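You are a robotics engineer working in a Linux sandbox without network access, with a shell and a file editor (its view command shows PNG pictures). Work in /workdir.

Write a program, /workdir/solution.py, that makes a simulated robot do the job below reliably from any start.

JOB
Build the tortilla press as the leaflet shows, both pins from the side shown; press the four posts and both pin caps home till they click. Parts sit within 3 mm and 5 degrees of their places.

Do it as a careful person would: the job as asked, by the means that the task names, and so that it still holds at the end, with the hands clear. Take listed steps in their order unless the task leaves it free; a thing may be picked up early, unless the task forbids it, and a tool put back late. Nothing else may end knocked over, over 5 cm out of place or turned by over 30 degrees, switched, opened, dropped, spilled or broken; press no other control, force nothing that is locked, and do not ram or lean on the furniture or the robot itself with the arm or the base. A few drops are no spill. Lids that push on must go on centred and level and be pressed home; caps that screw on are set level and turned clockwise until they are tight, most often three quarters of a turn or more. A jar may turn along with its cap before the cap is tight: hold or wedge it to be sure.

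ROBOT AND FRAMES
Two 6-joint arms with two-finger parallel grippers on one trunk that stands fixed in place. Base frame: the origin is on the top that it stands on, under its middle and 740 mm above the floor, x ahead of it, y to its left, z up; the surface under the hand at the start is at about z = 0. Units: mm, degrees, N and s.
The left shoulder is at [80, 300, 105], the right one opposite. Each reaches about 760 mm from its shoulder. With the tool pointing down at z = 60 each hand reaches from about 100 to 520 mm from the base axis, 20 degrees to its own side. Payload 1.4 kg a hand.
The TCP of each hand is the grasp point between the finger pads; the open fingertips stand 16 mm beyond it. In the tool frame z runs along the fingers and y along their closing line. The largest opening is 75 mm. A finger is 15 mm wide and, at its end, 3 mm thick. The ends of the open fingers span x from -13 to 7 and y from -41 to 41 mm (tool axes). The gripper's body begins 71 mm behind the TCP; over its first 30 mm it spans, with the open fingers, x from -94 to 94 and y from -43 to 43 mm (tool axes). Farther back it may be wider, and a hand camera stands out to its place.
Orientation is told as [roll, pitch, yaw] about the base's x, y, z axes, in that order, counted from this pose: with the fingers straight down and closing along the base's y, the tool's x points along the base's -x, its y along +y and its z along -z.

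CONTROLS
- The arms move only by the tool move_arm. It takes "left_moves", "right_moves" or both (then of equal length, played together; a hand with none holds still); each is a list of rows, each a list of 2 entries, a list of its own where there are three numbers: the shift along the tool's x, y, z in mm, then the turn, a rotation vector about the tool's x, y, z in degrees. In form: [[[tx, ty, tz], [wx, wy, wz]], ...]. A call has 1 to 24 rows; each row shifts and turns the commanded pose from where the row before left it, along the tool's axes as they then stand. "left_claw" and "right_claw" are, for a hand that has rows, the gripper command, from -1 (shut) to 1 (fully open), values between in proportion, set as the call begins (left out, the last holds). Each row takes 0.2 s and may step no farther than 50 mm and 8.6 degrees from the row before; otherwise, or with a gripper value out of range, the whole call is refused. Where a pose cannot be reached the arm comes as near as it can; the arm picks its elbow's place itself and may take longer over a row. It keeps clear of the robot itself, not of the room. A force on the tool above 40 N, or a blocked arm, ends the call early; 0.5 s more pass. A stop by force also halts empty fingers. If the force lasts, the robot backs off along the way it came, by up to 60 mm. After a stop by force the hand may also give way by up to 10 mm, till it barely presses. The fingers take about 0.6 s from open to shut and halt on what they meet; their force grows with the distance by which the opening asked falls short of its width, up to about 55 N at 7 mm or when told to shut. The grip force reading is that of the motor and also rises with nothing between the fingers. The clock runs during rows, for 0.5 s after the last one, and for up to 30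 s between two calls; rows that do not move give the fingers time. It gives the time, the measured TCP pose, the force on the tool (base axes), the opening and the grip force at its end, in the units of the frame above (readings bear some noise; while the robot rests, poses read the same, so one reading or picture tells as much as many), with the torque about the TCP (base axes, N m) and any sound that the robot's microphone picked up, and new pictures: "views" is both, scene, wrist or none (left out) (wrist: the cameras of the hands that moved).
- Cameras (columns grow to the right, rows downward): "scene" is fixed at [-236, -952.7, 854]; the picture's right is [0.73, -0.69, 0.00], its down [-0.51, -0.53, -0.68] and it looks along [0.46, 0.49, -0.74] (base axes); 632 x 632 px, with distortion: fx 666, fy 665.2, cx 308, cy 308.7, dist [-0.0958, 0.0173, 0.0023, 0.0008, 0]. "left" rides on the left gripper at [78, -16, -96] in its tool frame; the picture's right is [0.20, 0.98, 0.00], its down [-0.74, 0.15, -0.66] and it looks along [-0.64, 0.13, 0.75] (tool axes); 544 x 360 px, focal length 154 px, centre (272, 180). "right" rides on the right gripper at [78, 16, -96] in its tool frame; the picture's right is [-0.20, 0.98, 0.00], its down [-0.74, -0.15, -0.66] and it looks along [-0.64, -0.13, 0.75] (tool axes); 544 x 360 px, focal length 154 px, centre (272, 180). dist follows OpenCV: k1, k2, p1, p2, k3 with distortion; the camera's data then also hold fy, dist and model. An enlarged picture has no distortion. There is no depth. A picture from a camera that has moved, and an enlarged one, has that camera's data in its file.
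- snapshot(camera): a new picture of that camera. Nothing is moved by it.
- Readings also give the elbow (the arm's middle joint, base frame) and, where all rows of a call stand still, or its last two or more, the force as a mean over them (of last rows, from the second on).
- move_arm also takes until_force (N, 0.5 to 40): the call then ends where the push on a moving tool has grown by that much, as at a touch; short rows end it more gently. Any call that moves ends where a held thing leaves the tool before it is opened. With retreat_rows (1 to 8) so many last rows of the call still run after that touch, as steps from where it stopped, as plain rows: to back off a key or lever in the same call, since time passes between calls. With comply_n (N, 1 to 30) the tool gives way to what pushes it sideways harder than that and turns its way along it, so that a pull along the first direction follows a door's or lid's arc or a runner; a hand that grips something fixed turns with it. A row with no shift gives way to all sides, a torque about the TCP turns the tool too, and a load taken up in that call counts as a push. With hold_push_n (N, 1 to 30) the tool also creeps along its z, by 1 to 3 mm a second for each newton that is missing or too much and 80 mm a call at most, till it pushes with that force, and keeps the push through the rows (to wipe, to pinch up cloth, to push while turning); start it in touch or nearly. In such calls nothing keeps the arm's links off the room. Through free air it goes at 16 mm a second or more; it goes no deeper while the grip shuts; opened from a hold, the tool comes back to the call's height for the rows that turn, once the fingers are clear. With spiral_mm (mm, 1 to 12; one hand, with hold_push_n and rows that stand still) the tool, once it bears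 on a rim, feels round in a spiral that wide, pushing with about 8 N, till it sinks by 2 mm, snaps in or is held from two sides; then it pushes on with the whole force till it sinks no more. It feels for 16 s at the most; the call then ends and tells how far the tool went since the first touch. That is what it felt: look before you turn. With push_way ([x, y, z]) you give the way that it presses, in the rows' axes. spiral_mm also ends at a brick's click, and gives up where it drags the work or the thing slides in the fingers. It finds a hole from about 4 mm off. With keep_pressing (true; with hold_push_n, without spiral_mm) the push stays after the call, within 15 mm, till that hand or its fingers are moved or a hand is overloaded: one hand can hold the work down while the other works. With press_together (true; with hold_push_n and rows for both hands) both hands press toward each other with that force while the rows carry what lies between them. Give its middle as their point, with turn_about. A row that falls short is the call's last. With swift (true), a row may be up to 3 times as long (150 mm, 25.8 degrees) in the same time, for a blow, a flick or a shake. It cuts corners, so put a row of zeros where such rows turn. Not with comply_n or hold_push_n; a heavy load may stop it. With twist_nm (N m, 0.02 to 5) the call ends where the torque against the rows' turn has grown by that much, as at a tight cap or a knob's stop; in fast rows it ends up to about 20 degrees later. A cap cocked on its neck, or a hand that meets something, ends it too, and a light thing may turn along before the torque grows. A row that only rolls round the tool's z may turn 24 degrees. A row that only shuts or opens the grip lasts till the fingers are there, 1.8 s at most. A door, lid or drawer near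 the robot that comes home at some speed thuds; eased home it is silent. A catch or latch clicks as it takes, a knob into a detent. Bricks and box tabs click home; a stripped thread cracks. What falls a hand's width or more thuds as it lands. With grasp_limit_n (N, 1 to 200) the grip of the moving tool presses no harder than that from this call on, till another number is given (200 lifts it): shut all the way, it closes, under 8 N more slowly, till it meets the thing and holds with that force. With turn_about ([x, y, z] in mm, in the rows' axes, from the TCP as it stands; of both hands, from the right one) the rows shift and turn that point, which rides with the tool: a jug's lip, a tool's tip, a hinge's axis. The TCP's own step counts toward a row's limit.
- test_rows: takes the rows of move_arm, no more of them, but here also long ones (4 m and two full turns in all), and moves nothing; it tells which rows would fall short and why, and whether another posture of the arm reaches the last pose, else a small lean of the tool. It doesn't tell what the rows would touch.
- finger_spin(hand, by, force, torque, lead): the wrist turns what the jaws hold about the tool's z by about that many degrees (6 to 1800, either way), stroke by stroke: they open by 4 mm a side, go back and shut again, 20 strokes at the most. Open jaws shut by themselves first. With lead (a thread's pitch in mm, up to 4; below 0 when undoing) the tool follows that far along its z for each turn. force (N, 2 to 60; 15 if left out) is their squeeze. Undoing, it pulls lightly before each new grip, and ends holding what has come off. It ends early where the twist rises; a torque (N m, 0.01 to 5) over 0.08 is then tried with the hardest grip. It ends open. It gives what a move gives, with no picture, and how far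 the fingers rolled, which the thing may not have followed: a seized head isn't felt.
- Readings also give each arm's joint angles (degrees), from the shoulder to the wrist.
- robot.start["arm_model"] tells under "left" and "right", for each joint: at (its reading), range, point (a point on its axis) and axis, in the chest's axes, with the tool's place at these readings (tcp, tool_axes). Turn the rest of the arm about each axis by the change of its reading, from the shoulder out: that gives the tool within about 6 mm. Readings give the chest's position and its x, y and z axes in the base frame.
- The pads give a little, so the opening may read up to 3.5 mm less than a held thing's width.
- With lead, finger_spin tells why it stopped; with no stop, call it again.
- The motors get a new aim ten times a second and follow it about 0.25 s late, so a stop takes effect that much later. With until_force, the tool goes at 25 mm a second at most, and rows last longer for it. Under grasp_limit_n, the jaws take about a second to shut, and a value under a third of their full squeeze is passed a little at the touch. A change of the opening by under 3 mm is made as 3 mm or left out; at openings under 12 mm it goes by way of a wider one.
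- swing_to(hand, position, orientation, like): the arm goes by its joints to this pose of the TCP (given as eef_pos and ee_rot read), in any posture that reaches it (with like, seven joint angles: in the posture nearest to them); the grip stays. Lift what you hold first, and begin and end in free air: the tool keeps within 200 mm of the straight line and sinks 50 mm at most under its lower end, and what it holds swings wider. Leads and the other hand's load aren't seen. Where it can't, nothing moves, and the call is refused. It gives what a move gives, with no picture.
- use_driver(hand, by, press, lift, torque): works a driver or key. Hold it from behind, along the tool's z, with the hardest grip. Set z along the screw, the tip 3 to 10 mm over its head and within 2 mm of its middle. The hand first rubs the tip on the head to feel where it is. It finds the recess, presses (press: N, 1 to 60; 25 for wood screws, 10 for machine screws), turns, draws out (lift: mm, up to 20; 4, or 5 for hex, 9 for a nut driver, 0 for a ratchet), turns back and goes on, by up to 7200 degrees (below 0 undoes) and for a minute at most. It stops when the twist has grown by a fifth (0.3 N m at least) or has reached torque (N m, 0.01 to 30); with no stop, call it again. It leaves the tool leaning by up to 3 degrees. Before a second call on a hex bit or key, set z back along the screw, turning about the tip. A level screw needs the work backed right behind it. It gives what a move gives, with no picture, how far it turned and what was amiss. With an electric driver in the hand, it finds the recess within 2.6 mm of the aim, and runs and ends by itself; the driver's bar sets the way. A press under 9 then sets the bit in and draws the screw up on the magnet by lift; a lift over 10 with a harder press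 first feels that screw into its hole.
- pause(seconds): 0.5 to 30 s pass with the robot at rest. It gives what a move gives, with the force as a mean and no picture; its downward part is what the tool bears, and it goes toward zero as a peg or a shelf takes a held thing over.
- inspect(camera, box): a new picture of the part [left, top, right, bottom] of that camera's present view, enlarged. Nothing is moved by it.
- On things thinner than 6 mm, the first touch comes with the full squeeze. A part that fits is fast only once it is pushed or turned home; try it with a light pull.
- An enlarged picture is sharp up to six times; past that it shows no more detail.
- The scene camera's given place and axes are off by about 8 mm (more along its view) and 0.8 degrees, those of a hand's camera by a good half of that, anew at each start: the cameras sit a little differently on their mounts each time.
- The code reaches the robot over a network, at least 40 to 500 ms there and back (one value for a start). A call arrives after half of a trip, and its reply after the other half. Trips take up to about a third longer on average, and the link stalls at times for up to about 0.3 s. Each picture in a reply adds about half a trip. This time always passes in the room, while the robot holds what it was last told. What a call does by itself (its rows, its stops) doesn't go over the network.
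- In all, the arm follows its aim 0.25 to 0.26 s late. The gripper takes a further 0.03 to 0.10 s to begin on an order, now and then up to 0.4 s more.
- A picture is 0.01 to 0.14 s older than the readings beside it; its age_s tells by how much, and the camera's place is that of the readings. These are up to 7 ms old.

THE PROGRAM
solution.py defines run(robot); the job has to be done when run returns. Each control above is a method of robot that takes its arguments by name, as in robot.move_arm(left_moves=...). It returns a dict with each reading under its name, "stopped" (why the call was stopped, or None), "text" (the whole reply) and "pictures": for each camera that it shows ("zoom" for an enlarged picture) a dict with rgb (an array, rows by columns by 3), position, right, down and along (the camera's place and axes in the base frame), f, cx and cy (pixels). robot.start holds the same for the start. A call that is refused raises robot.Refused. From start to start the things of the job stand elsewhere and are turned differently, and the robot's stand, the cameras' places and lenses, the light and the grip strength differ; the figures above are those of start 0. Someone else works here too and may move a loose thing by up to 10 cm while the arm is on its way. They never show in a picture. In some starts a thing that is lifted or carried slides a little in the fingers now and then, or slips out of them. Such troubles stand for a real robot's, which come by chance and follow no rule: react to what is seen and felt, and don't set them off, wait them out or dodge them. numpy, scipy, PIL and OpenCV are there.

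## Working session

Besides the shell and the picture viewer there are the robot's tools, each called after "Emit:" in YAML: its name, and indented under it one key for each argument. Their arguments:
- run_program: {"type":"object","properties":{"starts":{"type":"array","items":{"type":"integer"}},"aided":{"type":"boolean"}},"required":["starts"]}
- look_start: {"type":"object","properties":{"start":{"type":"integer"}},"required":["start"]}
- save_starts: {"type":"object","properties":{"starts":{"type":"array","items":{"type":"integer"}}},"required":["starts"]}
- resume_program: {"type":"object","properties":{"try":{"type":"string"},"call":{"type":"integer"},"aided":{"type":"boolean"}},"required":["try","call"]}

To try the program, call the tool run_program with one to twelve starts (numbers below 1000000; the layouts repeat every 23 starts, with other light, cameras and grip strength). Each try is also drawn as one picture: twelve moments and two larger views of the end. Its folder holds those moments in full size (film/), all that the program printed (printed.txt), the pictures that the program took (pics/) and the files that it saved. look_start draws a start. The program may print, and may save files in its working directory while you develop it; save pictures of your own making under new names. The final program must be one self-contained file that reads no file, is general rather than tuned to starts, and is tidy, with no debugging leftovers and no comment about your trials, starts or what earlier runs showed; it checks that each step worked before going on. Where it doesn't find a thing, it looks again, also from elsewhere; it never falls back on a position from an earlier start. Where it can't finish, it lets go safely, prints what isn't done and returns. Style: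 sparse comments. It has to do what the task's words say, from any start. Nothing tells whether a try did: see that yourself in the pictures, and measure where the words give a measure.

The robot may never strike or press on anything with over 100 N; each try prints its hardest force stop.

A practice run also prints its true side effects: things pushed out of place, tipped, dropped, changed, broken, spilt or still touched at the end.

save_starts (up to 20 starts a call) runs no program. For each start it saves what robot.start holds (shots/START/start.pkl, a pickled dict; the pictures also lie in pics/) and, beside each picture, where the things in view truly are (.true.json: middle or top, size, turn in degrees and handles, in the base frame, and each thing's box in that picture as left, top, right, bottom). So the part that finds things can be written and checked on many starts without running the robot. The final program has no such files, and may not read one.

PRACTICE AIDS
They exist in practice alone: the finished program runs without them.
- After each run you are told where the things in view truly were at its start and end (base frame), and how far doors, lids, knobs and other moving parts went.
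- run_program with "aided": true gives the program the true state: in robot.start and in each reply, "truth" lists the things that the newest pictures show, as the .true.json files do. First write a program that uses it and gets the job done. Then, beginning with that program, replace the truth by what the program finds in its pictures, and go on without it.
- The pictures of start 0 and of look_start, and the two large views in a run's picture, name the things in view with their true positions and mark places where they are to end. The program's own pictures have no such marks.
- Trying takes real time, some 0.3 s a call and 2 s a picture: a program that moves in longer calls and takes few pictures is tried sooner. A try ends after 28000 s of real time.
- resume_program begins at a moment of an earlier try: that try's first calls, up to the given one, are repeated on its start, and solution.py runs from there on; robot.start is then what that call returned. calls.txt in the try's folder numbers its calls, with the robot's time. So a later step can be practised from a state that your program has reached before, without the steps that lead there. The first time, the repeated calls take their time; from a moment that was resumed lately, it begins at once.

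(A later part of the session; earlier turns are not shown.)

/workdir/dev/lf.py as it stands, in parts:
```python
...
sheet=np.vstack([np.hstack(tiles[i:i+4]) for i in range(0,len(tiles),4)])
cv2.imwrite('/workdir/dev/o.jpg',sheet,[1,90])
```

```bash
cd /workdir; ls runs/048_start176 | head; ls runs/048_start176/pics | wc -l; head -c 1500 runs/048_start176/calls.txt
```

```text
calls.txt
film
film.png
pics
printed.txt
solution.py
1518
1 0.1 s inspect
2 1.5 s move_arm
3 1.6 s inspect
4 2.3 s test_rows
5 4.9 s move_arm
6 5.0 s inspect
7 6.4 s move_arm
8 6.5 s inspect
9 7.1 s test_rows
10 9.7 s move_arm
11 9.8 s inspect
12 9.9 s inspect
13 10.0 s inspect
14 10.2 s inspect
15 10.3 s inspect
16 10.4 s inspect
17 10.5 s inspect
18 10.7 s inspect
19 10.8 s inspect
20 39.1 s test_rows
21 39.3 s test_rows
22 43.5 s move_arm
23 43.6 s inspect
24 43.9 s inspect
25 44.0 s inspect
26 45.7 s test_rows
27 49.5 s move_arm
28 49.6 s test_rows
29 49.8 s test_rows
30 52.4 s move_arm
31 52.4 s inspect
32 52.7 s inspect
33 53.0 s inspect
34 53.1 s inspect
35 54.7 s test_rows
36 57.3 s move_arm
37 57.4 s test_rows
38 57.7 s test_rows
39 60.1 s move_arm
40 60.2 s inspect
41 60.4 s inspect
42 60.5 s inspect
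43 62.5 s test_rows
44 64.9 s move_arm
45 65.1 s test_rows
46 65.2 s test_rows
47 70.0 s move_arm
48 70.1 s inspect
49 70.2 s inspect
50 72.2 s test_rows
51 77.0 s move_arm
52 77.4 s test_rows
53 77.5 s test_rows
54 77.8 s test_rows
55 77.9 s test_rows
56 78.1 s test_rows
57 79.3 s test_rows
58 81.7 s test_rows
59 87.1 s move_arm
60 88.7 s move_arm
61 88.8 s inspect
62 89.1 s test_rows
63 90.3 s move_arm
64 90.4 s inspect
65 90.7 s test_rows
66 91.5 s move_arm
67 92.8 s move_arm
68 94.0 s move_arm
69 95.6 s move_arm
70 95.8 s test_rows
71 96.0 s test_rows
72 101.4 s move_arm
73 103.4 s move_arm
74 103.5 s inspect
75 105.3 s move_arm
76 105.4 s inspect
77 107.3 s move_arm
78 108.5 s move_arm
79 110.1 s move_arm
80 110.6 s test_
```

View /workdir/runs/048_start176/film.png

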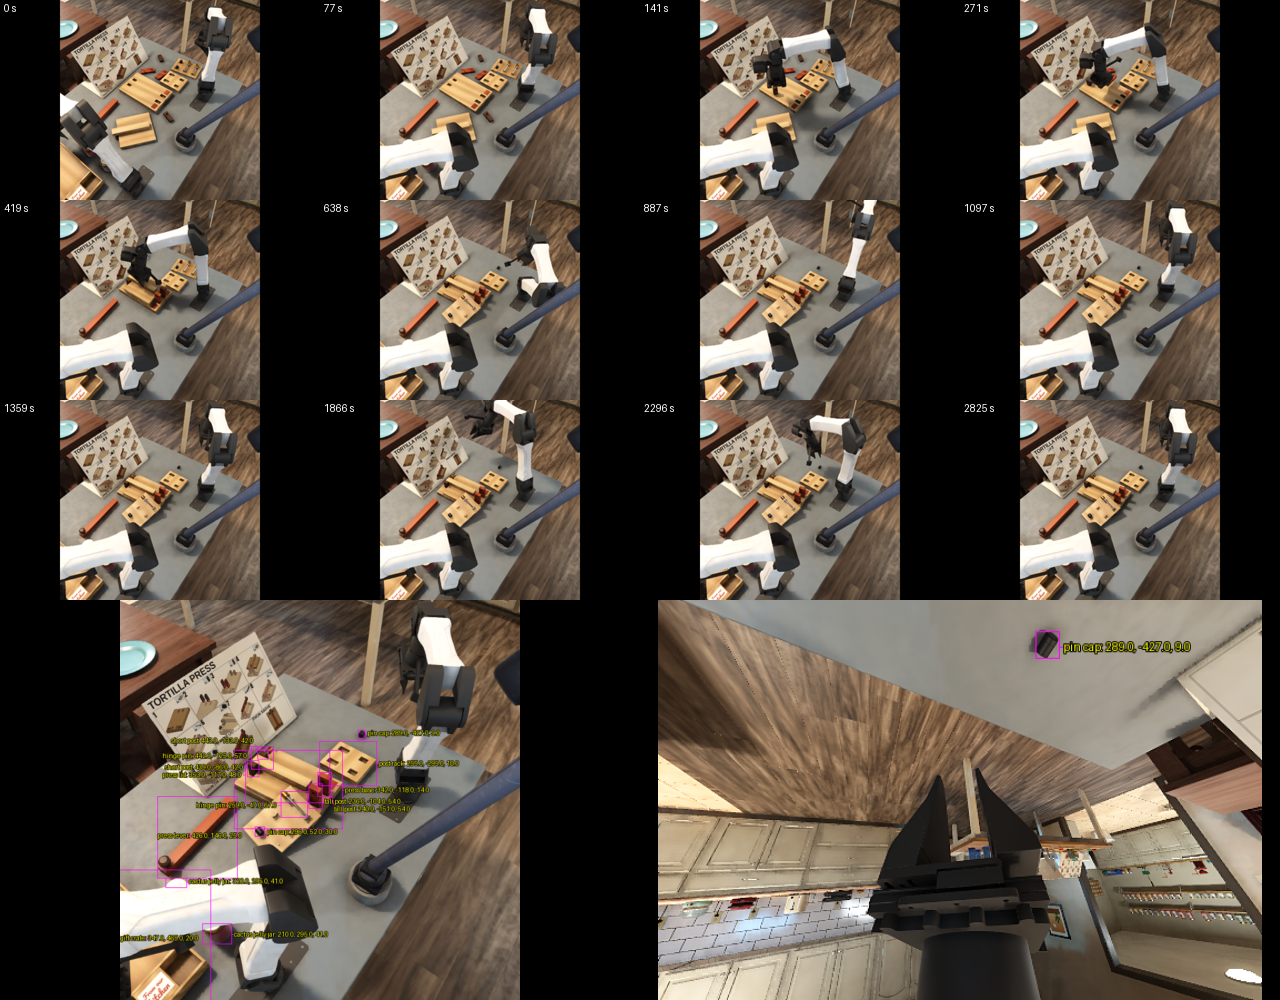

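```bash
cd /workdir; awk '$2>400 && $2<700' runs/048_start176/calls.txt | grep -v test_rows | awk '{printf "%s:%s:%s ", $1,$2,substr($4,1,3)}'; echo; ls runs/048_start176/pics | sed -n '1,12p'; ls runs/048_start176/film
```

```text
313:400.7:mov 314:402.3:mov 317:406.3:mov 318:406.3:ins 319:406.7:ins 320:409.2:mov 321:411.2:mov 322:411.3:ins 323:411.6:ins 324:414.3:mov 325:414.4:ins 326:414.7:ins 327:418.6:mov 328:418.6:ins 329:418.9:ins 330:421.2:mov 331:421.3:ins 332:421.6:ins 333:423.2:mov 334:424.8:mov 335:424.9:ins 336:425.2:ins 338:429.2:mov 339:429.3:ins 341:431.1:mov 342:431.1:ins 344:432.4:mov 345:433.8:mov 346:435.0:mov 347:436.6:mov 350:440.3:mov 353:445.0:mov 354:445.1:ins 355:445.3:ins 356:447.2:mov 357:448.6:mov 358:448.7:ins 359:448.9:ins 360:451.4:mov 361:451.5:ins 362:451.7:ins 363:454.3:mov 364:454.4:ins 365:454.6:ins 366:457.1:mov 367:457.2:ins 368:457.4:ins 369:459.9:mov 370:460.0:ins 371:460.2:ins 372:462.7:mov 373:462.7:ins 374:463.0:ins 375:465.4:mov 376:465.5:ins 377:465.7:ins 378:468.3:mov 379:468.4:ins 380:468.6:ins 381:471.3:mov 382:471.4:ins 383:471.6:ins 384:473.2:mov 385:477.4:mov 386:477.5:ins 387:477.7:ins 388:479.4:mov 389:483.6:mov 390:483.6:ins 391:483.9:ins 392:485.5:mov 393:489.7:mov 394:489.7:ins 395:490.0:ins 396:491.6:mov 397:495.8:mov 398:495.8:ins 399:496.1:ins 400:497.9:mov 401:497.9:ins 402:498.2:ins 403:499.4:mov 404:503.6:mov 405:503.7:ins 406:503.9:ins 407:505.9:mov 408:507.7:mov 410:512.1:mov 412:515.2:mov 413:516.8:mov 414:518.4:mov 415:519.6:mov 416:521.2:mov 417:522.8:mov 419:525.3:mov 420:525.4:ins 421:525.5:ins 422:525.6:ins 423:525.7:ins 424:525.8:ins 425:526.0:ins 426:526.1:ins 427:526.2:ins 428:526.3:ins 431:533.3:mov 432:533.6:ins 433:533.9:ins 435:538.5:mov 437:541.0:mov 438:541.1:ins 440:542.9:mov 441:543.0:ins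 443:544.1:mov 444:545.5:mov 445:546.6:mov 446:548.2:mov 449:551.9:mov 452:556.4:mov 453:556.5:ins 454:556.7:ins 455:558.9:mov 456:560.4:mov 457:560.5:ins 458:560.7:ins 459:562.7:mov 460:562.8:ins 461:563.0:ins 462:565.4:mov 463:565.5:ins 464:565.7:ins 465:567.8:mov 466:567.8:ins 467:568.1:ins 468:570.1:mov 469:570.2:ins 470:570.4:ins 471:572.2:mov 472:572.3:ins 473:572.5:ins 474:574.0:mov 475:575.5:mov 477:580.6:mov 480:584.6:mov 481:584.7:ins 483:586.4:mov 484:587.8:mov 485:589.0:mov 486:590.6:mov 488:595.5:mov 489:595.6:ins 490:597.8:mov 493:602.6:mov 494:604.2:mov 495:605.8:mov 496:607.0:mov 497:608.6:mov 498:610.1:mov 500:612.9:mov 501:612.9:ins 502:613.0:ins 503:613.2:ins 504:613.3:ins 505:613.4:ins 506:613.5:ins 507:613.7:ins 508:613.8:ins 509:613.9:ins 512:625.0:mov 513:625.0:ins 514:625.2:ins 516:631.0:mov 519:633.6:mov 520:633.7:ins 521:633.9:ins 523:639.9:mov 526:644.5:mov 527:644.5:ins 528:644.6:ins 530:649.9:mov 533:654.5:mov 534:654.6:ins 535:654.9:ins 536:655.0:ins 538:661.3:mov 541:667.0:mov 542:667.0:ins 543:667.7:ins 544:667.8:ins 546:675.0:mov 549:679.3:mov 550:679.4:ins 551:679.7:ins 552:679.8:ins 554:686.9:mov 557:691.0:mov 558:691.1:ins 559:691.4:ins 560:691.5:ins 562:697.2:mov 
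000_left.json
000_left.png
000_right.json
000_right.png
000_scene.json
000_scene.png
001_zoom.json
001_zoom.png
003_zoom.json
003_zoom.png
006_zoom.json
006_zoom.png
00_0s.png
01_77s.png
02_141s.png
03_271s.png
04_419s.png
05_638s.png
06_887s.png
07_1097s.png
08_1359s.png
09_1866s.png
10_2296s.png
11_2825s.png
```

```bash
cd /workdir; wc -l src/*; cat src/i_job.py | sed -n 1,420p
```

```text
    67 src/a_geom.py
    52 src/b_kin.py
   242 src/c_shapes.py
   252 src/d_vision.py
   237 src/e_arm.py
   405 src/f_cell.py
   422 src/g_find.py
   196 src/h_plan.py
   630 src/i_job.py
     9 src/j_run.py
  2512 total


ROUND, SPINS = ("pin", "cap"), range(-45, 46, 15)
FIRM = 38.0


class Missing(Trouble):
    """A part was not found in a whole search."""


class Builder:
    def __init__(self, cell):
        self.cell, self.survey = cell, Survey(cell)
        self.base = next(t for t in self.survey.missing if t.name == "base")
        self.failed, self.awkward, self.pins = [], Counter(), {}
        self.aimed, self.taken, self.caught = None, None, False

    def find(self, name):
        """The nearest loose part of that name; it is looked for if none is known."""
        for again in (True, False):
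            parts = [t for t in self.cell.named(name) if not t.built]
            if parts and self.base in self.cell.things:
                return min(parts, key=lambda t: (self.awkward[t], np.linalg.norm(t.middle() - self.base.middle())))
            if again:
                self.survey.run(("base", name))
        raise Missing(f"the {'base' if parts else name} cannot be found")

    def bar(self, name):
        return next((t for t in self.cell.named(name) if t.built), None) or self.find(name)

    @staticmethod
    def holds(arm):
        return arm.width - 5 < arm.gap < arm.width + 3

    def check_grip(self, arm):
        if not self.holds(arm):
            raise Lost(arm.held)

    def prepare(self):
        for arm in self.cell.arms:
            found = self.cell.find_fingers(arm)
            self.cell.park(arm)
            if not found:
                self.cell.find_fingers(arm)
        self.survey.run(PARTS, thorough=True)
        self.find("base")

    def withdraw(self):
        """Empties the hands and takes them out of the way."""
        for arm in self.cell.arms:
            arm.aim, part = arm.read, arm.held
            if part and part.built:
                self.let_go(arm, self.taken[1], self.base, None)
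            elif part:
                self.put_back(arm)
                arm.held = None
                self.survey.forget(part)
            if arm.hand.T[2, 3] < 150:
                arm.lift(45)
        for arm in self.cell.arms:
            self.cell.park(arm)

    def put_back(self, arm):
        """Returns a part to where it was taken from, or else sets it down below the hand, as long as it is held."""
        tool, opening = self.taken
        if arm.gap > 3:
            arm.lift(55)
        if arm.gap > 3:
            try:
                self.cell.park(self.cell.other(arm))
                self.cell.travel(arm, backed(tool, 40))
            except Trouble:
                tool = shift(0, 0, -self.cell.drop(arm.held)) @ arm.hand.T
        for height, pace in ((10, 12), (0, 4)):
            if arm.gap > 3:
                arm.glide(backed(tool, height), pace, touching=not height)
        if arm.gap > 3:
            self.let_go(arm, opening, None, None)

    def recover(self, trouble):
        """Gives up what is no longer certain, and looks for it anew."""
        self.failed += [self.aimed] * bool(self.aimed)
        self.aimed = None
        self.withdraw()
        if isinstance(trouble, Lost):
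            thing = trouble.thing
            thing.built &= thing.name not in BARS or BARS[thing.name].x in self.pins
            self.survey.forget(self.base if thing.built else thing)
        if isinstance(trouble, Missing):
            for thing in [t for t in self.cell.things if not t.built and t.name not in ("base", "leaflet")]:
                self.survey.forget(thing)
        self.survey.run()
        self.find("base")

    def pick(self, part, step, lift):
        """Takes a part, unless a close look shows that the plan does not suit it."""
        cell, arm, g, planned = self.cell, step.arm, step.grasp, part.T
        on_part = inv(part.T) @ step.source[1] @ g.T
        resting = [part.parent, part] if part.parent else [part]
        self.aimed = arm, part.T @ on_part
        cell.park(cell.other(arm))
        cell.travel(arm, backed(part.T @ on_part, 40), g.opening)
        for height in (22, 22, None):
            aimed = inv(arm.hand.T) @ part.T
            cell.observe(arm, resting, part.corners(), 45 if part.parent else 14)
            distance, angle = apart(planned @ on_part, part.T @ on_part)
            if distance > 12 or angle > 12 or not arm.can_hold(part.T @ on_part):
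                return False
            distance, angle = apart(aimed @ on_part, inv(arm.hand.T) @ part.T @ on_part)
            if distance < 4 and angle < 3 or height is None:
                break
            arm.settle(backed(part.T @ on_part, height))
        arm.settle(backed(part.T @ on_part, 18))
        arm.settle(part.T @ on_part, 8, 2)
        arm.set_gap(0)
        self.taken = arm.hand.T, g.opening
        slip = (inv(arm.hand.T) @ part.T @ on_part)[:3, 3]
        arm.held, arm.width = part, g.width
        arm.grip = arm.first_grip = shift(slip[0], 0, slip[2]) @ inv(g.T)
        part.parent = part.floor = None
        self.check_grip(arm)
        if lift:
            arm.lift(lift)
            arm.loosen(2 * (part.name in BARS))
            self.check_grip(arm)
        return True

    def let_go(self, arm, opening, parent, floor):
        part, arm.held = arm.held, None
        part.parent, part.floor, part.doubt = parent, floor, Part.PUT
        arm.set_gap(opening)
        arm.lift(40)
        part.level()

    def put_down(self, part, step):
        cell, arm, (station, target) = self.cell, step.arm, step.target
        floor, was = apply(target, part.shape.corners())[:, 2].min(), self.base.T
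        cell.travel(arm, shift(0, 0, 40) @ target @ inv(arm.grip))
        for height in (8, None):
            self.check_grip(arm)
            if station.on:
                cell.observe(arm, [self.base], np.vstack([part.corners(), apply(target, part.shape.corners())]), 45)
                target, was = self.base.T @ inv(was) @ target, self.base.T
            if height:
                arm.settle(shift(0, 0, height) @ target @ inv(arm.grip), 12)
        arm.glide(shift(0, 0, -0.8) @ target @ inv(arm.grip), 3, touching=True)
        self.let_go(arm, step.grasp.opening, station.on, floor)

    def leeway(self, part, poses):
        """How much room each pose leaves all round the part, on whatever it would lie."""
        points = np.vstack([part.shape.corners(), part.shape.edges[::25, :3]])
        P = points @ poses[:, :3, :3].transpose(0, 2, 1) + poses[:, None, :3, 3]
        floor, room = P[..., 2].min(), np.full(P.shape[:2], np.inf)
        P[..., 2] = floor + 5
        for thing in [t for t in self.cell.things if t is not part] + [self.cell.stand]:
            for solid in thing.shape.solids:
                if apply(thing.T, solid.corners)[:, 2].max() > floor + 3:
                    room = np.minimum(room, solid.distance(apply(inv(thing.T), P)))
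        return room.min(1)

    def post_stations(self, post):
        width, height, _ = POSTS[post.name]
        standing = [flat(x, y, yaw, DECK)
                    for x, y in ((-25, -55), (-25, 0), (-25, 55), (25, -55), (25, 55)) for yaw in range(0, 180, 20)]
        lying = [flat(0, y, yaw, DECK + z) @ pose(rot(turn)) @ shift(0, 0, -height / 2) for y in (-50, 0, 50)
                 for z, turn, step in ((8, 90 * X, 20), (width / 2, 90 * Y, 30)) for yaw in range(0, 360, step)]
        poses = self.base.T @ np.array(standing + lying)
        return [Station([T, T @ HALF_TURN], on=self.base) for T in poses[self.leeway(post, poses) > 10]]

    def table_stations(self, part):
        """Free places among the known things where a large part can be laid down, turned."""
        known = ConvexHull(np.vstack([t.corners()[:, :2] for t in self.cell.things])).equations
        grid, out = table_grid(15), []
        grid = grid[((grid[:, :2] @ known[:, :2].T + known[:, 2]).max(1) < -40)
                    & (np.linalg.norm(grid - part.T[:3, 3], axis=1) < 260)]
        for yaw in range(0, 360, 30):
            poses = np.array([flat(x, y, yaw)
                              for x, y, _ in sorted(grid, key=lambda p: np.linalg.norm(p - part.T[:3, 3]))])
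            for margin in (18, 8):
                poses_left = poses[self.leeway(part, poses) > margin]
                while len(poses_left):
                    T = poses_left[0]
                    out.append(Station([T], cost=apart(T, part.T)[0] / 150 + (margin < 18)))
                    poses_left = poses_left[np.linalg.norm(poses_left[:, :3, 3] - T[:3, 3], axis=1) > 70]
        return out

    def plan(self, part, grasps, stations):
        """The fingers turn a round part freely about its axis, and they right a post that lies askew."""
        poses = [part.T]
        if part.name in ROUND:
            poses = spun(part.T, SPINS if abs(part.T[2, 1]) < 0.9 else range(0, 360, 20))
        if part.name in POSTS and part.floor is None:
            poses = [part.T @ pose(rot(Z * turn)) for turn in range(-20, 21, 10)]
        return Planner(self.cell, part, grasps, [Station(poses), *stations], self.failed).solve()

    def look_closely(self, arm, part):
        woods = [t for t in self.cell.things if KINDS[t.name].colour == "wood" and t is not part and not t.built]
        nearest = min(woods, key=lambda t: t.shape.solids[0].distance(apply(inv(t.T), part.middle())))
        part.doubt = np.maximum(part.doubt, Part.PUT)
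        self.cell.observe(arm, [nearest, part], part.corners(), 45)

    def shove(self, part):
        """Pushes a part that the fingers cannot get round to where it has more room."""
        cell, middle, C, choices = self.cell, part.middle(), part.corners(), []
        for way, length, aside in product(spokes(Z, 36), (40, 80), (-4, 0, 4)):
            behind = middle * (1, 1, 0) + (((C - middle) @ way).min() - 14) * way + (C[:, 2].min() + 22) * Z
            moves = np.array([shift(*s * way) for s in range(0, length + 1, 10)])
            tools = moves @ pose(np.column_stack([way, np.cross(way, Z), -Z]), behind) @ shift(0, aside)
            free = np.minimum(self.leeway(part, moves @ part.T), 18)
            for arm in cell.arms if free.min() > min(free[0], 0) - 2 and free[-2] > max(free[0], 0) else ():
                room = min(cell.room(arm, T, 0, [part]).min() for T in (backed(tools[0], 30), *tools))
                if room > 0 and arm.chain.slack(arm.rough_joints(tools)).min() > 4:
                    merit = free.mean() / 6 + min(room, 1.5) - length / 100 - abs(aside) / 10
                    choices.append((merit, arm, inv(part.T) @ tools[[0, -1]]))
        if choices:
            _, arm, ends = max(choices, key=lambda c: c[0])
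            cell.park(cell.other(arm))
            cell.travel(arm, backed(part.T @ ends[0], 45), 0)
            self.look_closely(arm, part)
            arm.settle(backed(part.T @ ends[0], 25))
            arm.trace(part.T @ ends, 6)
            part.T = arm.hand.T @ inv(ends[0])

    def reconsider(self, part):
        """A part for which there is no plan gets, in turn, a close look, a new search round it, and a shove."""
        self.awkward[part] += 1
        turn = self.awkward[part] % 3
        near = [t for t in self.cell.things if np.linalg.norm(t.middle() - part.middle()) < 120]
        arm = turn != 2 and self.cell.overlook(part.middle(), 280)
        if arm:
            self.look_closely(arm, part)
        if turn == 0 and part.name in SMALL:
            self.shove(part)
        for thing in [t for t in near if turn != 1 and t.name in SMALL and not t.built]:
            self.survey.forget(thing)

    def fetch(self, part, grasps, stations, goal, lift=38):
        """Takes up a part, if need be by way of other places, till a hand holds it as its goal needs."""
        for _ in range(9):
            try:
                step, *later = self.plan(part, grasps, [*(stations(part) if lift else []), goal])
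            except Trouble:
                self.reconsider(part)
                raise
            if self.pick(part, step, lift):
                self.aimed = step.arm, step.target[1] @ step.grasp.T
                if not later:
                    return step
                self.put_down(part, step)
        raise Trouble(f"the {part.name} cannot be taken in the right way")

    def miss(self, part, seat, point=(0, 0, 0)):
        """How far a point of the part is from where it is in the seat, in the axes of the base."""
        return apply(inv(self.base.T) @ part.T, point) - apply(seat, point)

    def fit_post(self, name, side):
        cell, base, (width, height, x) = self.cell, self.base, POSTS[name]
        post = self.find(name)
        seat = shift(x, side * POST_Y, DECK - SOCKET_DEPTH)
        goal = Station([base.T @ seat, base.T @ seat @ HALF_TURN], [(0, 0, 45)], price=tilt_price(9))
        step = self.fetch(post, post_grasps(width, height), self.post_stations, goal)
        arm = step.arm
        if step.target[1][:3, 0] @ base.T[:3, 0] < 0:
            seat = seat @ HALF_TURN

        def above(z):
            return base.T @ shift(0, 0, z) @ seat @ inv(arm.grip)

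        def off_centre():
            return np.abs(self.miss(post, seat)[:2]).max()

        def look():
            cell.observe(arm, [base], apply(base.T @ seat, [(0, 0, 15), (0, 0, 60)]), 70)

        cell.travel(arm, above(45))
        self.check_grip(arm)
        look()
        for _ in range(14):
            for _ in range(3):
                arm.arrive(above(SOCKET_DEPTH + 4), 12 * Z)
                if off_centre() < 1.2:
                    break
            self.check_grip(arm)
            look()
            if off_centre() < 1.3:
                arm.glide(above(6), 4, touching=True)
                if self.miss(post, seat)[2] < SOCKET_DEPTH - 4.5:
                    break
                look()
        else:
            raise Trouble(f"the {name} does not find its socket")
        if not cell.press({arm: (above(0), apply(base.T @ seat, 0 * Z), -Z)}):
            raise Trouble(f"the {name} does not click")
        self.let_go(arm, step.grasp.opening, base, None)
        cell.things.remove(post)
        base.shape = base.shape.joined(post.shape, seat)

    def look_at_press(self, arm, *parts):
        cell, base = self.cell, self.base
        focus = np.vstack([t.corners() for t in (base, *parts, arm.held) if t])
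        cell.observe(arm, [base, *parts], base.corners(), 10, cell.witness(None, base, focus, 10))

    def crookedness(self, part):
        """How far the hole of the lid or lever is off along the press, and its free end across."""
        bar = BARS[part.name]
        return np.array([self.miss(part, bar.seat, bar.x * X)[0], self.miss(part, bar.seat, -bar.x * X)[1]])

    def roll_in(self, arm, part):
        """Brings a bar between its posts, rolled, so that one lower edge goes in first and guides the other."""
        base, bar = self.base, BARS[part.name]

        def edge(side):
            return np.array([88 * np.sign(bar.x), -15 * side, bar.z - 12 - bar.seat[2, 3]])

        def poised(aside, height, roll=12):
            tilt = about(edge(side), bar.pitch * Y) @ about(edge(side), roll * side * X)
            return shift(0, aside * side, 27 + height) @ bar.seat @ tilt

        def tool(T):
            return base.T @ T @ inv(arm.grip)

        def look(T):
            self.check_grip(arm)
            self.look_at_press(arm)
            log('  roll', part.name, side, self.miss(part, T, edge(side)).round(1), self.miss(part, T, -edge(side)).round(1), arm.force)
            return self.miss(part, T, edge(side))

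        slacks = {}
        for side in (-1, 1):
            slacks[side] = arm.chain.slack(arm.joints_for(tool(poised(0, 0))))
        side = max(slacks, key=slacks.get)
        self.cell.travel(arm, tool(shift(*bar.hover) @ bar.seat))
        look(shift(*bar.hover) @ bar.seat)
        ready, dipped = poised(4.5, bar.clear), poised(4.5, -4.5)
        for _ in range(4):
            for _ in range(6):
                for _ in range(3):
                    arm.arrive(tool(ready), base.T[:3, :3] @ (0.4 * bar.hover[0], 0, 10))
                    if (np.abs(self.miss(part, ready, edge(side))) < (1, 1.6, 3)).all():
                        break
                if (np.abs(look(ready)) < (1.3, 2, 3)).all():
                    break
            arm.glide(tool(dipped), 6, touching=True)
            off = look(dipped)
            if off[2] < 5:
                extra = shift(0, -off[1], -max(off[2], 0))
                rolling = dipped, poised(-4, -4.5), poised(-3.5, -5.5, 0), poised(-1, -14, 0)
                arm.trace([tool(extra @ T) for T in rolling], 4)
                if look(poised(0, -14, 0))[2] < 7:
                    return
            arm.glide(tool(ready), 6, touching=True)
        raise Trouble(f"the {part.name} does not go between its posts")

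    def set_down(self, arm, part, opening):
        base, bar, fix = self.base, BARS[part.name], np.zeros(2)
        scale = (0.3 if bar.x in self.pins else 1, 0.65)
        for _ in range(4):
            for _ in range(4):
                turn = about(bar.x * X, -np.degrees(fix[1] / bar.x / 2) * Z)
                arm.glide(base.T @ shift(fix[0], 0, 0.3) @ bar.seat @ turn @ inv(arm.grip), 3, touching=True)
                if np.abs(self.crookedness(part) * scale).max() < 0.7:
                    break
                fix = np.clip(fix - self.crookedness(part) * 0.8, -5, 5)
            self.check_grip(arm)
            self.look_at_press(arm)
            log('  set', part.name, fix.round(1), self.crookedness(part).round(1), self.miss(part, bar.seat).round(1), arm.force)
            if np.abs(self.crookedness(part) * scale).max() < 1.1:
                break
        self.let_go(arm, opening, base, None)
        part.doubt = np.array([2, 2, 2, 1, 1, 1.0])
        self.look_at_press(arm, part)

    def turn_upright(self, part):
        """Rolls a bar that lies on its side so far that, let go, it tips onto its bottom."""
        up = np.sign(part.T[2, 1])
        tipped = about(-15 * up * Y, 30 * up * X)
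        places = sorted(self.table_stations(part), key=lambda s: s.cost)[:40]
        step = self.fetch(part, side_grasps(up), lambda part: [], Station([s.poses[0] @ tipped for s in places]))
        self.put_down(part, step)
        part.T = step.target[1] @ inv(tipped)

    def lay(self, name):
        """Lays the lid or the lever between its posts, or puts it straight if it lies there already."""
        base, bar, part = self.base, BARS[name], self.bar(name)
        if abs(part.T[2, 1]) > 0.7:
            self.turn_upright(part)
        for tries in range(4):
            off = np.abs(self.miss(part, bar.seat, bar.x * X))
            inside = (off < (9, 3, 5)).all() and apart(part.T, base.T @ bar.seat)[1] < 8
            log('  lay', name, off.round(1), self.crookedness(part).round(1))
            allowed = np.add((1.6 + (bar.x in self.pins), 2.6), 0.4 * tries)
            if inside and (np.abs(self.crookedness(part)) < allowed).all():
                part.built = True
                return
            goal = Station([base.T @ bar.seat], [(0, 0, 40), base.T[:3, :3] @ bar.hover], price=tilt_price(30))
            grasps = fitting(part.shape, bar_grasps(*bar.hold))
            step = self.fetch(part, grasps, self.table_stations, goal, 0 if inside else 38)
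            if not inside:
                self.roll_in(step.arm, part)
            self.set_down(step.arm, part, step.grasp.opening)
        raise Trouble(f"the {name} does not lie straight")

    def review(self, name):
        """Takes a new look at the lid or the lever, and puts it straight if need be."""
        cell, part = self.cell, self.bar(name)
        for arm in cell.arms:
            cell.park(arm)
        arm = part.built and cell.overlook(self.base.middle(), 290)
        if arm:
            part.doubt = np.array([1.5, 2.5, 0.5, 0.3, 0.3, 1.2])
            self.look_at_press(arm, part)
        self.lay(name)

    def round_stations(self, part):
        out = []
        rest = shift(0, -30) @ about((0, 7.6, -8.9), -PIN_SLOPE * X) if part.name == "pin" else np.eye(4)
        levels = {0: [(x, y) for x in (-80, 0, 80) for y in (-140, 140)]}
        if part.name == "cap":
            levels[DECK + PLATE] = [(x, y) for x in (-35, 35) for y in (-50, 50)]
        for z, spots in levels.items():
```

```bash
cd /workdir; cat src/i_job.py | sed -n 420,640p; cat src/j_run.py
```

```text
        for z, spots in levels.items():
            poses = self.base.T @ np.array([flat(x, y, yaw, z + 8.9) @ rest
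                                            for x, y in spots for yaw in range(0, 360, 30)])
            out += [Station(spun(T, SPINS), cost=1.0 * (z > 0), on=self.base)
                    for T in poses[self.leeway(part, poses) > 14]]
        return out

    def axle_station(self, seat, side, way, sight=1.0, alone=False):
        """A pin or cap at its seat, coming from one side; the hand's camera should look along it."""
        T, out = self.base.T @ seat, side * self.base.T[:3, 1]

        def price(arm, tools):
            ray = tools[..., :3, :] @ arm.mount[:, 3] - (T[:3, 3] - 40 * out)
            askew = np.degrees(np.arccos(ray @ out / np.linalg.norm(ray, axis=-1)))
            corners = tools[..., None, :3, :] @ np.column_stack([Planner.EXTREMES[:, :3], np.ones(4)])[:, :, None]
            beyond = (Planner.EXTREMES[:, 3] - (corners[..., 0] - self.base.T[:3, 3]) @ out).max(-1)
            across = (sight == 0) | (np.abs(tools[..., :3, 1] @ out) < 0.5)
            fits = (arm.sign * out[1] > 0) & across & (alone | (beyond < -2))
            return np.where(fits, sight * (askew / 45) ** 2, np.inf)

        ways = [way * out, way * out + 35 * Z]
        return Station(spun(T, range(-45, 46, 5)), ways, -12 * out * (not alone), price=price)

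    def spin_of(self, step, seat):
        return seat @ pose(rot(Y * rotvec((self.base.T @ seat)[:3, :3].T @ step.target[1][:3, :3])[1]))

    def look_at_pin(self, arm, seat, eye, play):
        cell, base, pin = self.cell, self.base, arm.held
        self.check_grip(arm)
        focus = np.vstack([pin.corners(), apply(base.T @ seat, (0, 8, 0))])
        witness = cell.witness(eye, base, focus, 70) or eye and cell.witness(None, base, focus, 80)
        cell.observe(arm, [base], focus, 60, witness, play)
        if witness:
            arm.first_grip = arm.grip
        log('  pin', self.miss(pin, seat).round(1), self.miss(pin, seat, 84 * Y).round(1), arm.force, base.T[:2, 3])

    def aim_pin(self, arm, seat):
        """Puts the tip before the hole. The hand's own camera cannot see the pin's slope, so the other hand watches."""
        cell, base, pin = self.cell, self.base, arm.held
        play = Cell.IN_HAND * (1, 1, 1, 1, 0.45, 1)

        def at(out, up=0):
            return base.T @ shift(0, -out, up) @ seat @ inv(arm.grip)

        cell.travel(arm, at(92, 35))
        self.check_grip(arm)
        shaft = np.vstack([apply(T, np.outer(range(40, 76, 5), Y)) for T in (pin.T, at(85) @ arm.grip)])
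        ways = [unit(base.T[:3, :3] @ (x, y, -0.55)) for x in (-1, 1) for y in (-0.9, 0, 0.9)]
        eye = cell.overlook(shaft.mean(0), 330, ways, [cell.other(arm)], (shaft, pin))
        self.look_at_pin(arm, seat, eye, play)
        arm.glide(at(92))
        for tries in range(10):
            arm.arrive(at(81), -12 * base.T[:3, 1])
            self.look_at_pin(arm, seat, eye, play)
            if all(np.hypot(*self.miss(pin, seat, y * Y)[::2]) < most + 0.15 * tries
                   for y, most in ((84, 1.2), (0, 1.8))):
                break
        return eye

    def slide_pin(self, arm, seat, eye, goal):
        """Slides the pin till it stands so far out, lining it up and wiggling where it sticks; true if it does."""
        base, pin = self.base, arm.held

        def at(out):
            return arm.aim_for(base.T @ shift(0, -out) @ seat @ inv(arm.grip))

        out, stalls = -self.miss(pin, seat)[1], 0
        length, start, read = out - goal, arm.aim, arm.read
        end = start @ inv(arm.aim_for(arm.hand.T)) @ arm.aim_for(shift(*length * base.T[:3, 1]) @ arm.hand.T)
        while (out - goal) * np.sign(length) > 4 + stalls / 2:
            if stalls == 5:
                return False
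            stride, hole = min(abs(out - goal) + 1.5, 10 if stalls else 17), base.T @ seat
            if stalls:
                length, start, end, read = out - goal, at(out), at(goal), arm.read
                arm.send(arm.steps([between(start, end, -3 / abs(length))], 5), touching=True)
                arm.wiggle(between(start, end, stride / abs(length)), (0.7 + 0.8 * stalls) * base.T[:3, :3].T[::2])
            else:
                gone = (arm.read - read)[:3, 3] @ base.T[:3, 1] / length
                arm.send(arm.steps([between(start, end, gone + stride / abs(length))], 5), touching=True)
            base.doubt = np.array([2, 4, 0.2, 0.15, 0.15, 1.5])
            self.look_at_pin(arm, seat, eye, np.zeros(6))
            before, out = out, -self.miss(pin, seat)[1]
            dragged = apart(hole, base.T @ seat)[0]
            stalls = 0 if (before - out) * np.sign(length) - 2 * max(dragged - 1, 0) > 0.45 * stride else stalls + 1
        return True

    def fit_pin(self, name):
        """Puts a pin most of the way through; the rest is done together with its cap."""
        if self.failed:
            self.review(name)
        base, pin, x = self.base, self.find("pin"), BARS[name].x
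        seat = shift(x, -POST_Y - 15.6, BARS[name].z)

        def inside():
            in_line = all(np.hypot(*self.miss(pin, seat, y * Y)[::2]) < 12 for y in (0, 84))
            return in_line and self.miss(pin, seat)[1] > -66

        started = inside()
        goal = self.axle_station(shift(0, -16) @ seat, -1, 70, alone=True)
        step = self.fetch(pin, pin_grasps(), self.round_stations, goal, 0 if started else 38)
        arm, seat = step.arm, self.spin_of(step, seat)
        eye = None if started else self.aim_pin(arm, seat)
        try:
            if not self.slide_pin(arm, seat, eye, 16):
                self.slide_pin(arm, seat, eye, 90)
                raise Trouble("the pin does not go through")
        finally:
            if inside():
                pin.T = base.T @ shift(0, self.miss(pin, seat)[1]) @ seat
                self.let_go(arm, step.grasp.opening, base, None)
            elif self.holds(arm):
                arm.glide(shift(*-15 * base.T[:3, 1]) @ arm.hand.T, 5, touching=True)
        pin.built, self.pins[x] = True, pin

    def plan_backing(self, pin, home, cap, goal):
        """Chooses how a hand bears against the pin's head so that it and the hand at the cap leave each other room."""
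        back = self.axle_station(home, -1, 30, 0)
        back.force, goal.force = FIRM * self.base.T[:3, 1], -FIRM * self.base.T[:3, 1]
        for part, grasps, station, opposite in ((cap, cap_grasps(), goal, back), (pin, head_pushes(), back, goal)):
            step = Planner(self.cell, part, grasps, [station] * 2).solve()[0]
            opposite.helper = station.postures(step.arm, step.target[1] @ step.grasp.T)
        return step.arm, self.spin_of(step, home) @ step.grasp.T

    def fit_cap(self, name):
        cell, base, cap, x, z = self.cell, self.base, self.find("cap"), BARS[name].x, BARS[name].z
        pin = self.pins[x]
        seat, home = shift(x, POST_Y + 18, z), shift(x, -POST_Y - 15.6, z)
        goal = self.axle_station(seat, 1, 25)
        goal.opening = 25
        backer, bearing = self.plan_backing(pin, home, cap, goal)
        step = self.fetch(cap, cap_grasps(), self.round_stations, goal)
        arm, seat = step.arm, self.spin_of(step, seat)

        def at(out, up=0):
            return base.T @ shift(0, out, up) @ seat @ inv(arm.grip)

        def look():
            self.check_grip(arm)
            focus = np.vstack([cap.corners(), apply(base.T @ seat, (0, -10, 0))])
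            cell.observe(arm, [base], focus, 70, cell.witness(None, base, focus, 80))
            log('  cap', self.miss(cap, seat, -9 * Y).round(1), arm.force, backer.force, base.T[:2, 3])

        def backing_at(out, up=0):
            return base.T @ shift(0, -out, up) @ bearing

        def pressed_home():
            for _ in range(10):
                arm.arrive(at(16), 12 * base.T[:3, 1])
                look()
                if np.hypot(*self.miss(cap, seat, -9 * Y)[::2]) < 1.6:
                    break
            arm.glide(at(5), 3, touching=True)
            way = base.T[:3, 1]
            if cell.press({arm: (at(0), apply(base.T @ seat, 0 * Y), -way),
                           backer: (backing_at(0), apply(base.T @ home, -8 * Y), way)}):
                return True
            base.doubt = np.array([3, 4, 0.2, 0.15, 0.15, 1.5])
            arm.glide(at(20), 5, touching=True)

        cell.travel(arm, at(28, 35))
        look()
        arm.glide(at(28))
        behind = max(9 - self.miss(pin, home)[1], 25)
        cell.travel(backer, backing_at(behind, 30), 0)
        for up in (0, None):
            cell.observe(backer, [base], pin.corners(), 70, cell.witness(None, base, pin.corners(), 80))
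            if up is not None:
                backer.settle(backing_at(behind, up), 8, 2)
        backer.glide(backing_at(0), 4, touching=True)
        pin.T = base.T @ home
        try:
            cap.built = any(pressed_home() for _ in range(4))
        finally:
            span = apart(arm.hand.T, backer.hand.T)[0]
            backer.glide(backing_at(25), 8, touching=True)
            self.caught = apart(arm.hand.T, backer.hand.T)[0] < span + 10
            log('  span', apart(arm.hand.T, backer.hand.T)[0] - span)
            if cap.built:
                self.let_go(arm, goal.opening, base, None)
            else:
                arm.glide(at(28), 8, touching=True)
        if self.caught:
            raise Trouble(f"the {backer.side} hand is caught on the pin and stays there")
        if not cap.built:
            raise Trouble("the cap does not click")
        backer.lift(35)

    def steps(self):
        """The leaflet's steps in their order."""
        out = [("finding the parts", self.prepare, ())]
        out += [(f"the {label} {name}", self.fit_post, (name, side))
                for name in POSTS for label, side in (("left", 1), ("right", -1))]
        for name in BARS:
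            out += [(f"the {name}", self.lay, (name,)), (f"the {name}'s pin", self.fit_pin, (name,)),
                    (f"the {name}'s cap", self.fit_cap, (name,)), (f"the check of the {name}", self.review, (name,))]
        return out

    def attempt(self, action, arguments=(), recovering=True):
        self.failed, patience, trouble = [], 12, None
        while patience > 0 and not self.caught:
            try:
                if trouble and recovering:
                    self.recover(trouble)
                action(*arguments)
                self.aimed = None
                return True
            except Exception as error:
                print(f"Trouble: {error}.")
                trouble, patience = error, patience - (6 if isinstance(error, Missing) else 1)
        return False


def run(robot):
    builder = Builder(Cell(robot))
    steps = builder.steps()
    while steps and builder.attempt(*steps[0][1:]):
        steps.pop(0)
    builder.attempt(builder.withdraw, recovering=False)
    print("Not done: " + ", ".join(step[0] for step in steps) + "." if steps else "The press is built.")
```

```bash
cd /workdir; cat > dev/pv.py <<'E'
import sys,glob,os,cv2,numpy as np
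run=sys.argv[1]; calls=[int(a) for a in sys.argv[3:]]; cols=int(sys.argv[2])
ims=[]
for c in calls:
    fs=glob.glob(f'/workdir/runs/{run}/pics/{c:03d}_*.png')
    for f in fs:
        im=cv2.imread(f); s=min(1500//cols/im.shape[1], 1500//cols*0.8/im.shape[0]); im=cv2.resize(im,None,fx=s,fy=s,interpolation=cv2.INTER_AREA)
        t=np.zeros((int(1500//cols*0.8)+1,1500//cols+1,3),np.uint8); t[:im.shape[0],:im.shape[1]]=im
        cv2.putText(t,str(c),(4,18),0,0.6,(0,255,255),2); ims.append(t)
while len(ims)%cols: ims.append(ims[0]*0)
cv2.imwrite('/workdir/dev/o.jpg',np.vstack([np.hstack(ims[i:i+cols]) for i in range(0,len(ims),cols)]),[1,88])
E
python3 dev/pv.py 048_start176 4 339 342 354 355 358 359 361 362 382 383 386 387 401 402 405 406
```

```text
(no output)
```

View /workdir/dev/o.jpg

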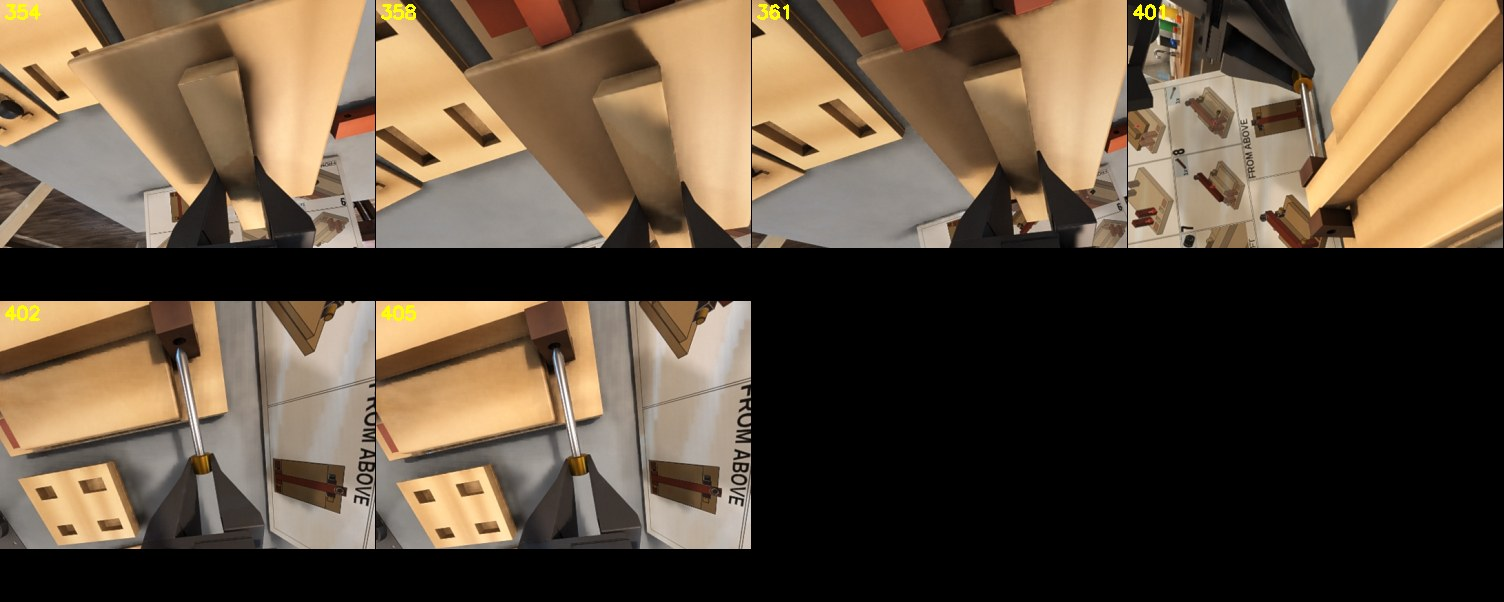

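```bash
cd /workdir; cat runs/048_start176/pics/402_zoom.json; echo; ls runs/048_start176/pics/*.png | sed 's/.*\///' | awk -F_ '$1+0>385 && $1+0<600 {printf "%s ", $1}'; tail -3 runs/048_start176/calls.txt;  ls runs/048_start176/pics/*.png | sed 's/.*\///' | sort -n | tail -2
```

```text
{"position": [459.7, -219.3, 184.4], "right": [0.9739, -0.2084, -0.0907], "down": [-0.1666, -0.9261, 0.3385], "along": [-0.1545, -0.3146, -0.9366], "f": 223.5, "cx": 295.1, "cy": 260.4, "age_s": 0.025}
391 392 395 396 398 399 401 402 404 405 407 408 410 411 414 415 417 418 420 421 424 425 428 429 432 433 437 438 440 441 444 445 460 461 462 463 464 465 466 467 468 472 473 478 481 494 495 498 499 501 502 504 505 507 508 510 511 513 514 523 531 544 545 546 547 548 549 550 551 552 556 557 563 564 571 572 578 579 580 586 587 588 595 596 597 2160 2819.4 s move_arm
2161 2819.5 s test_rows
2162 2824.5 s move_arm
2214_zoom.png
2222_zoom.png
```

```bash
cd /workdir; python3 dev/pv.py 048_start176 4 407 410 414 417 420 424 428 432 437 438 440 444 460 472 478 481 494 495 498 510
```

```text
(no output)
```

View /workdir/dev/o.jpg

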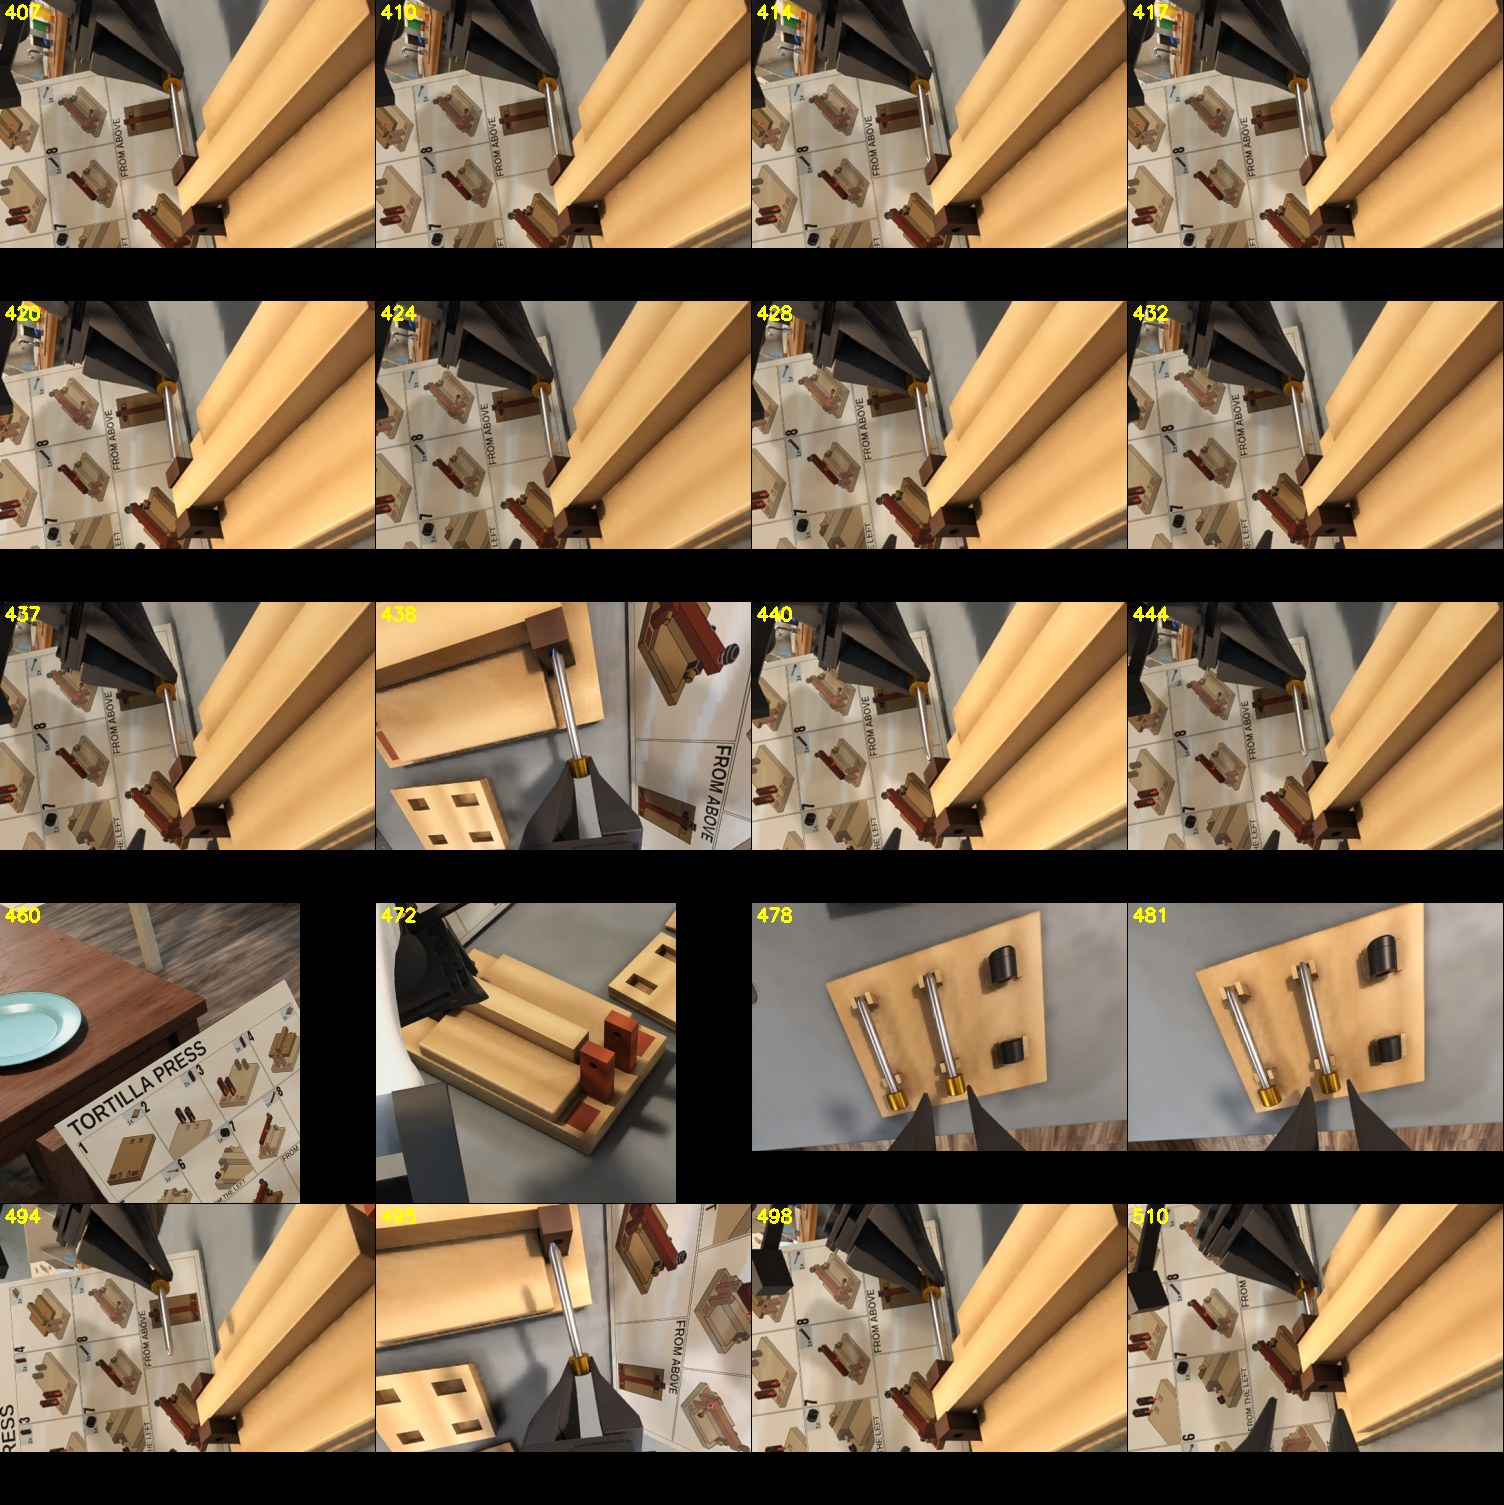

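```bash
cd /workdir; python3 dev/pv.py 048_start176 3 523 531 544 547 548 549 556 557 563; cp dev/o.jpg dev/o2.jpg;  python3 dev/pv.py 048_start176 2 402 405 408 411 415 418
```

```text
(no output)
```

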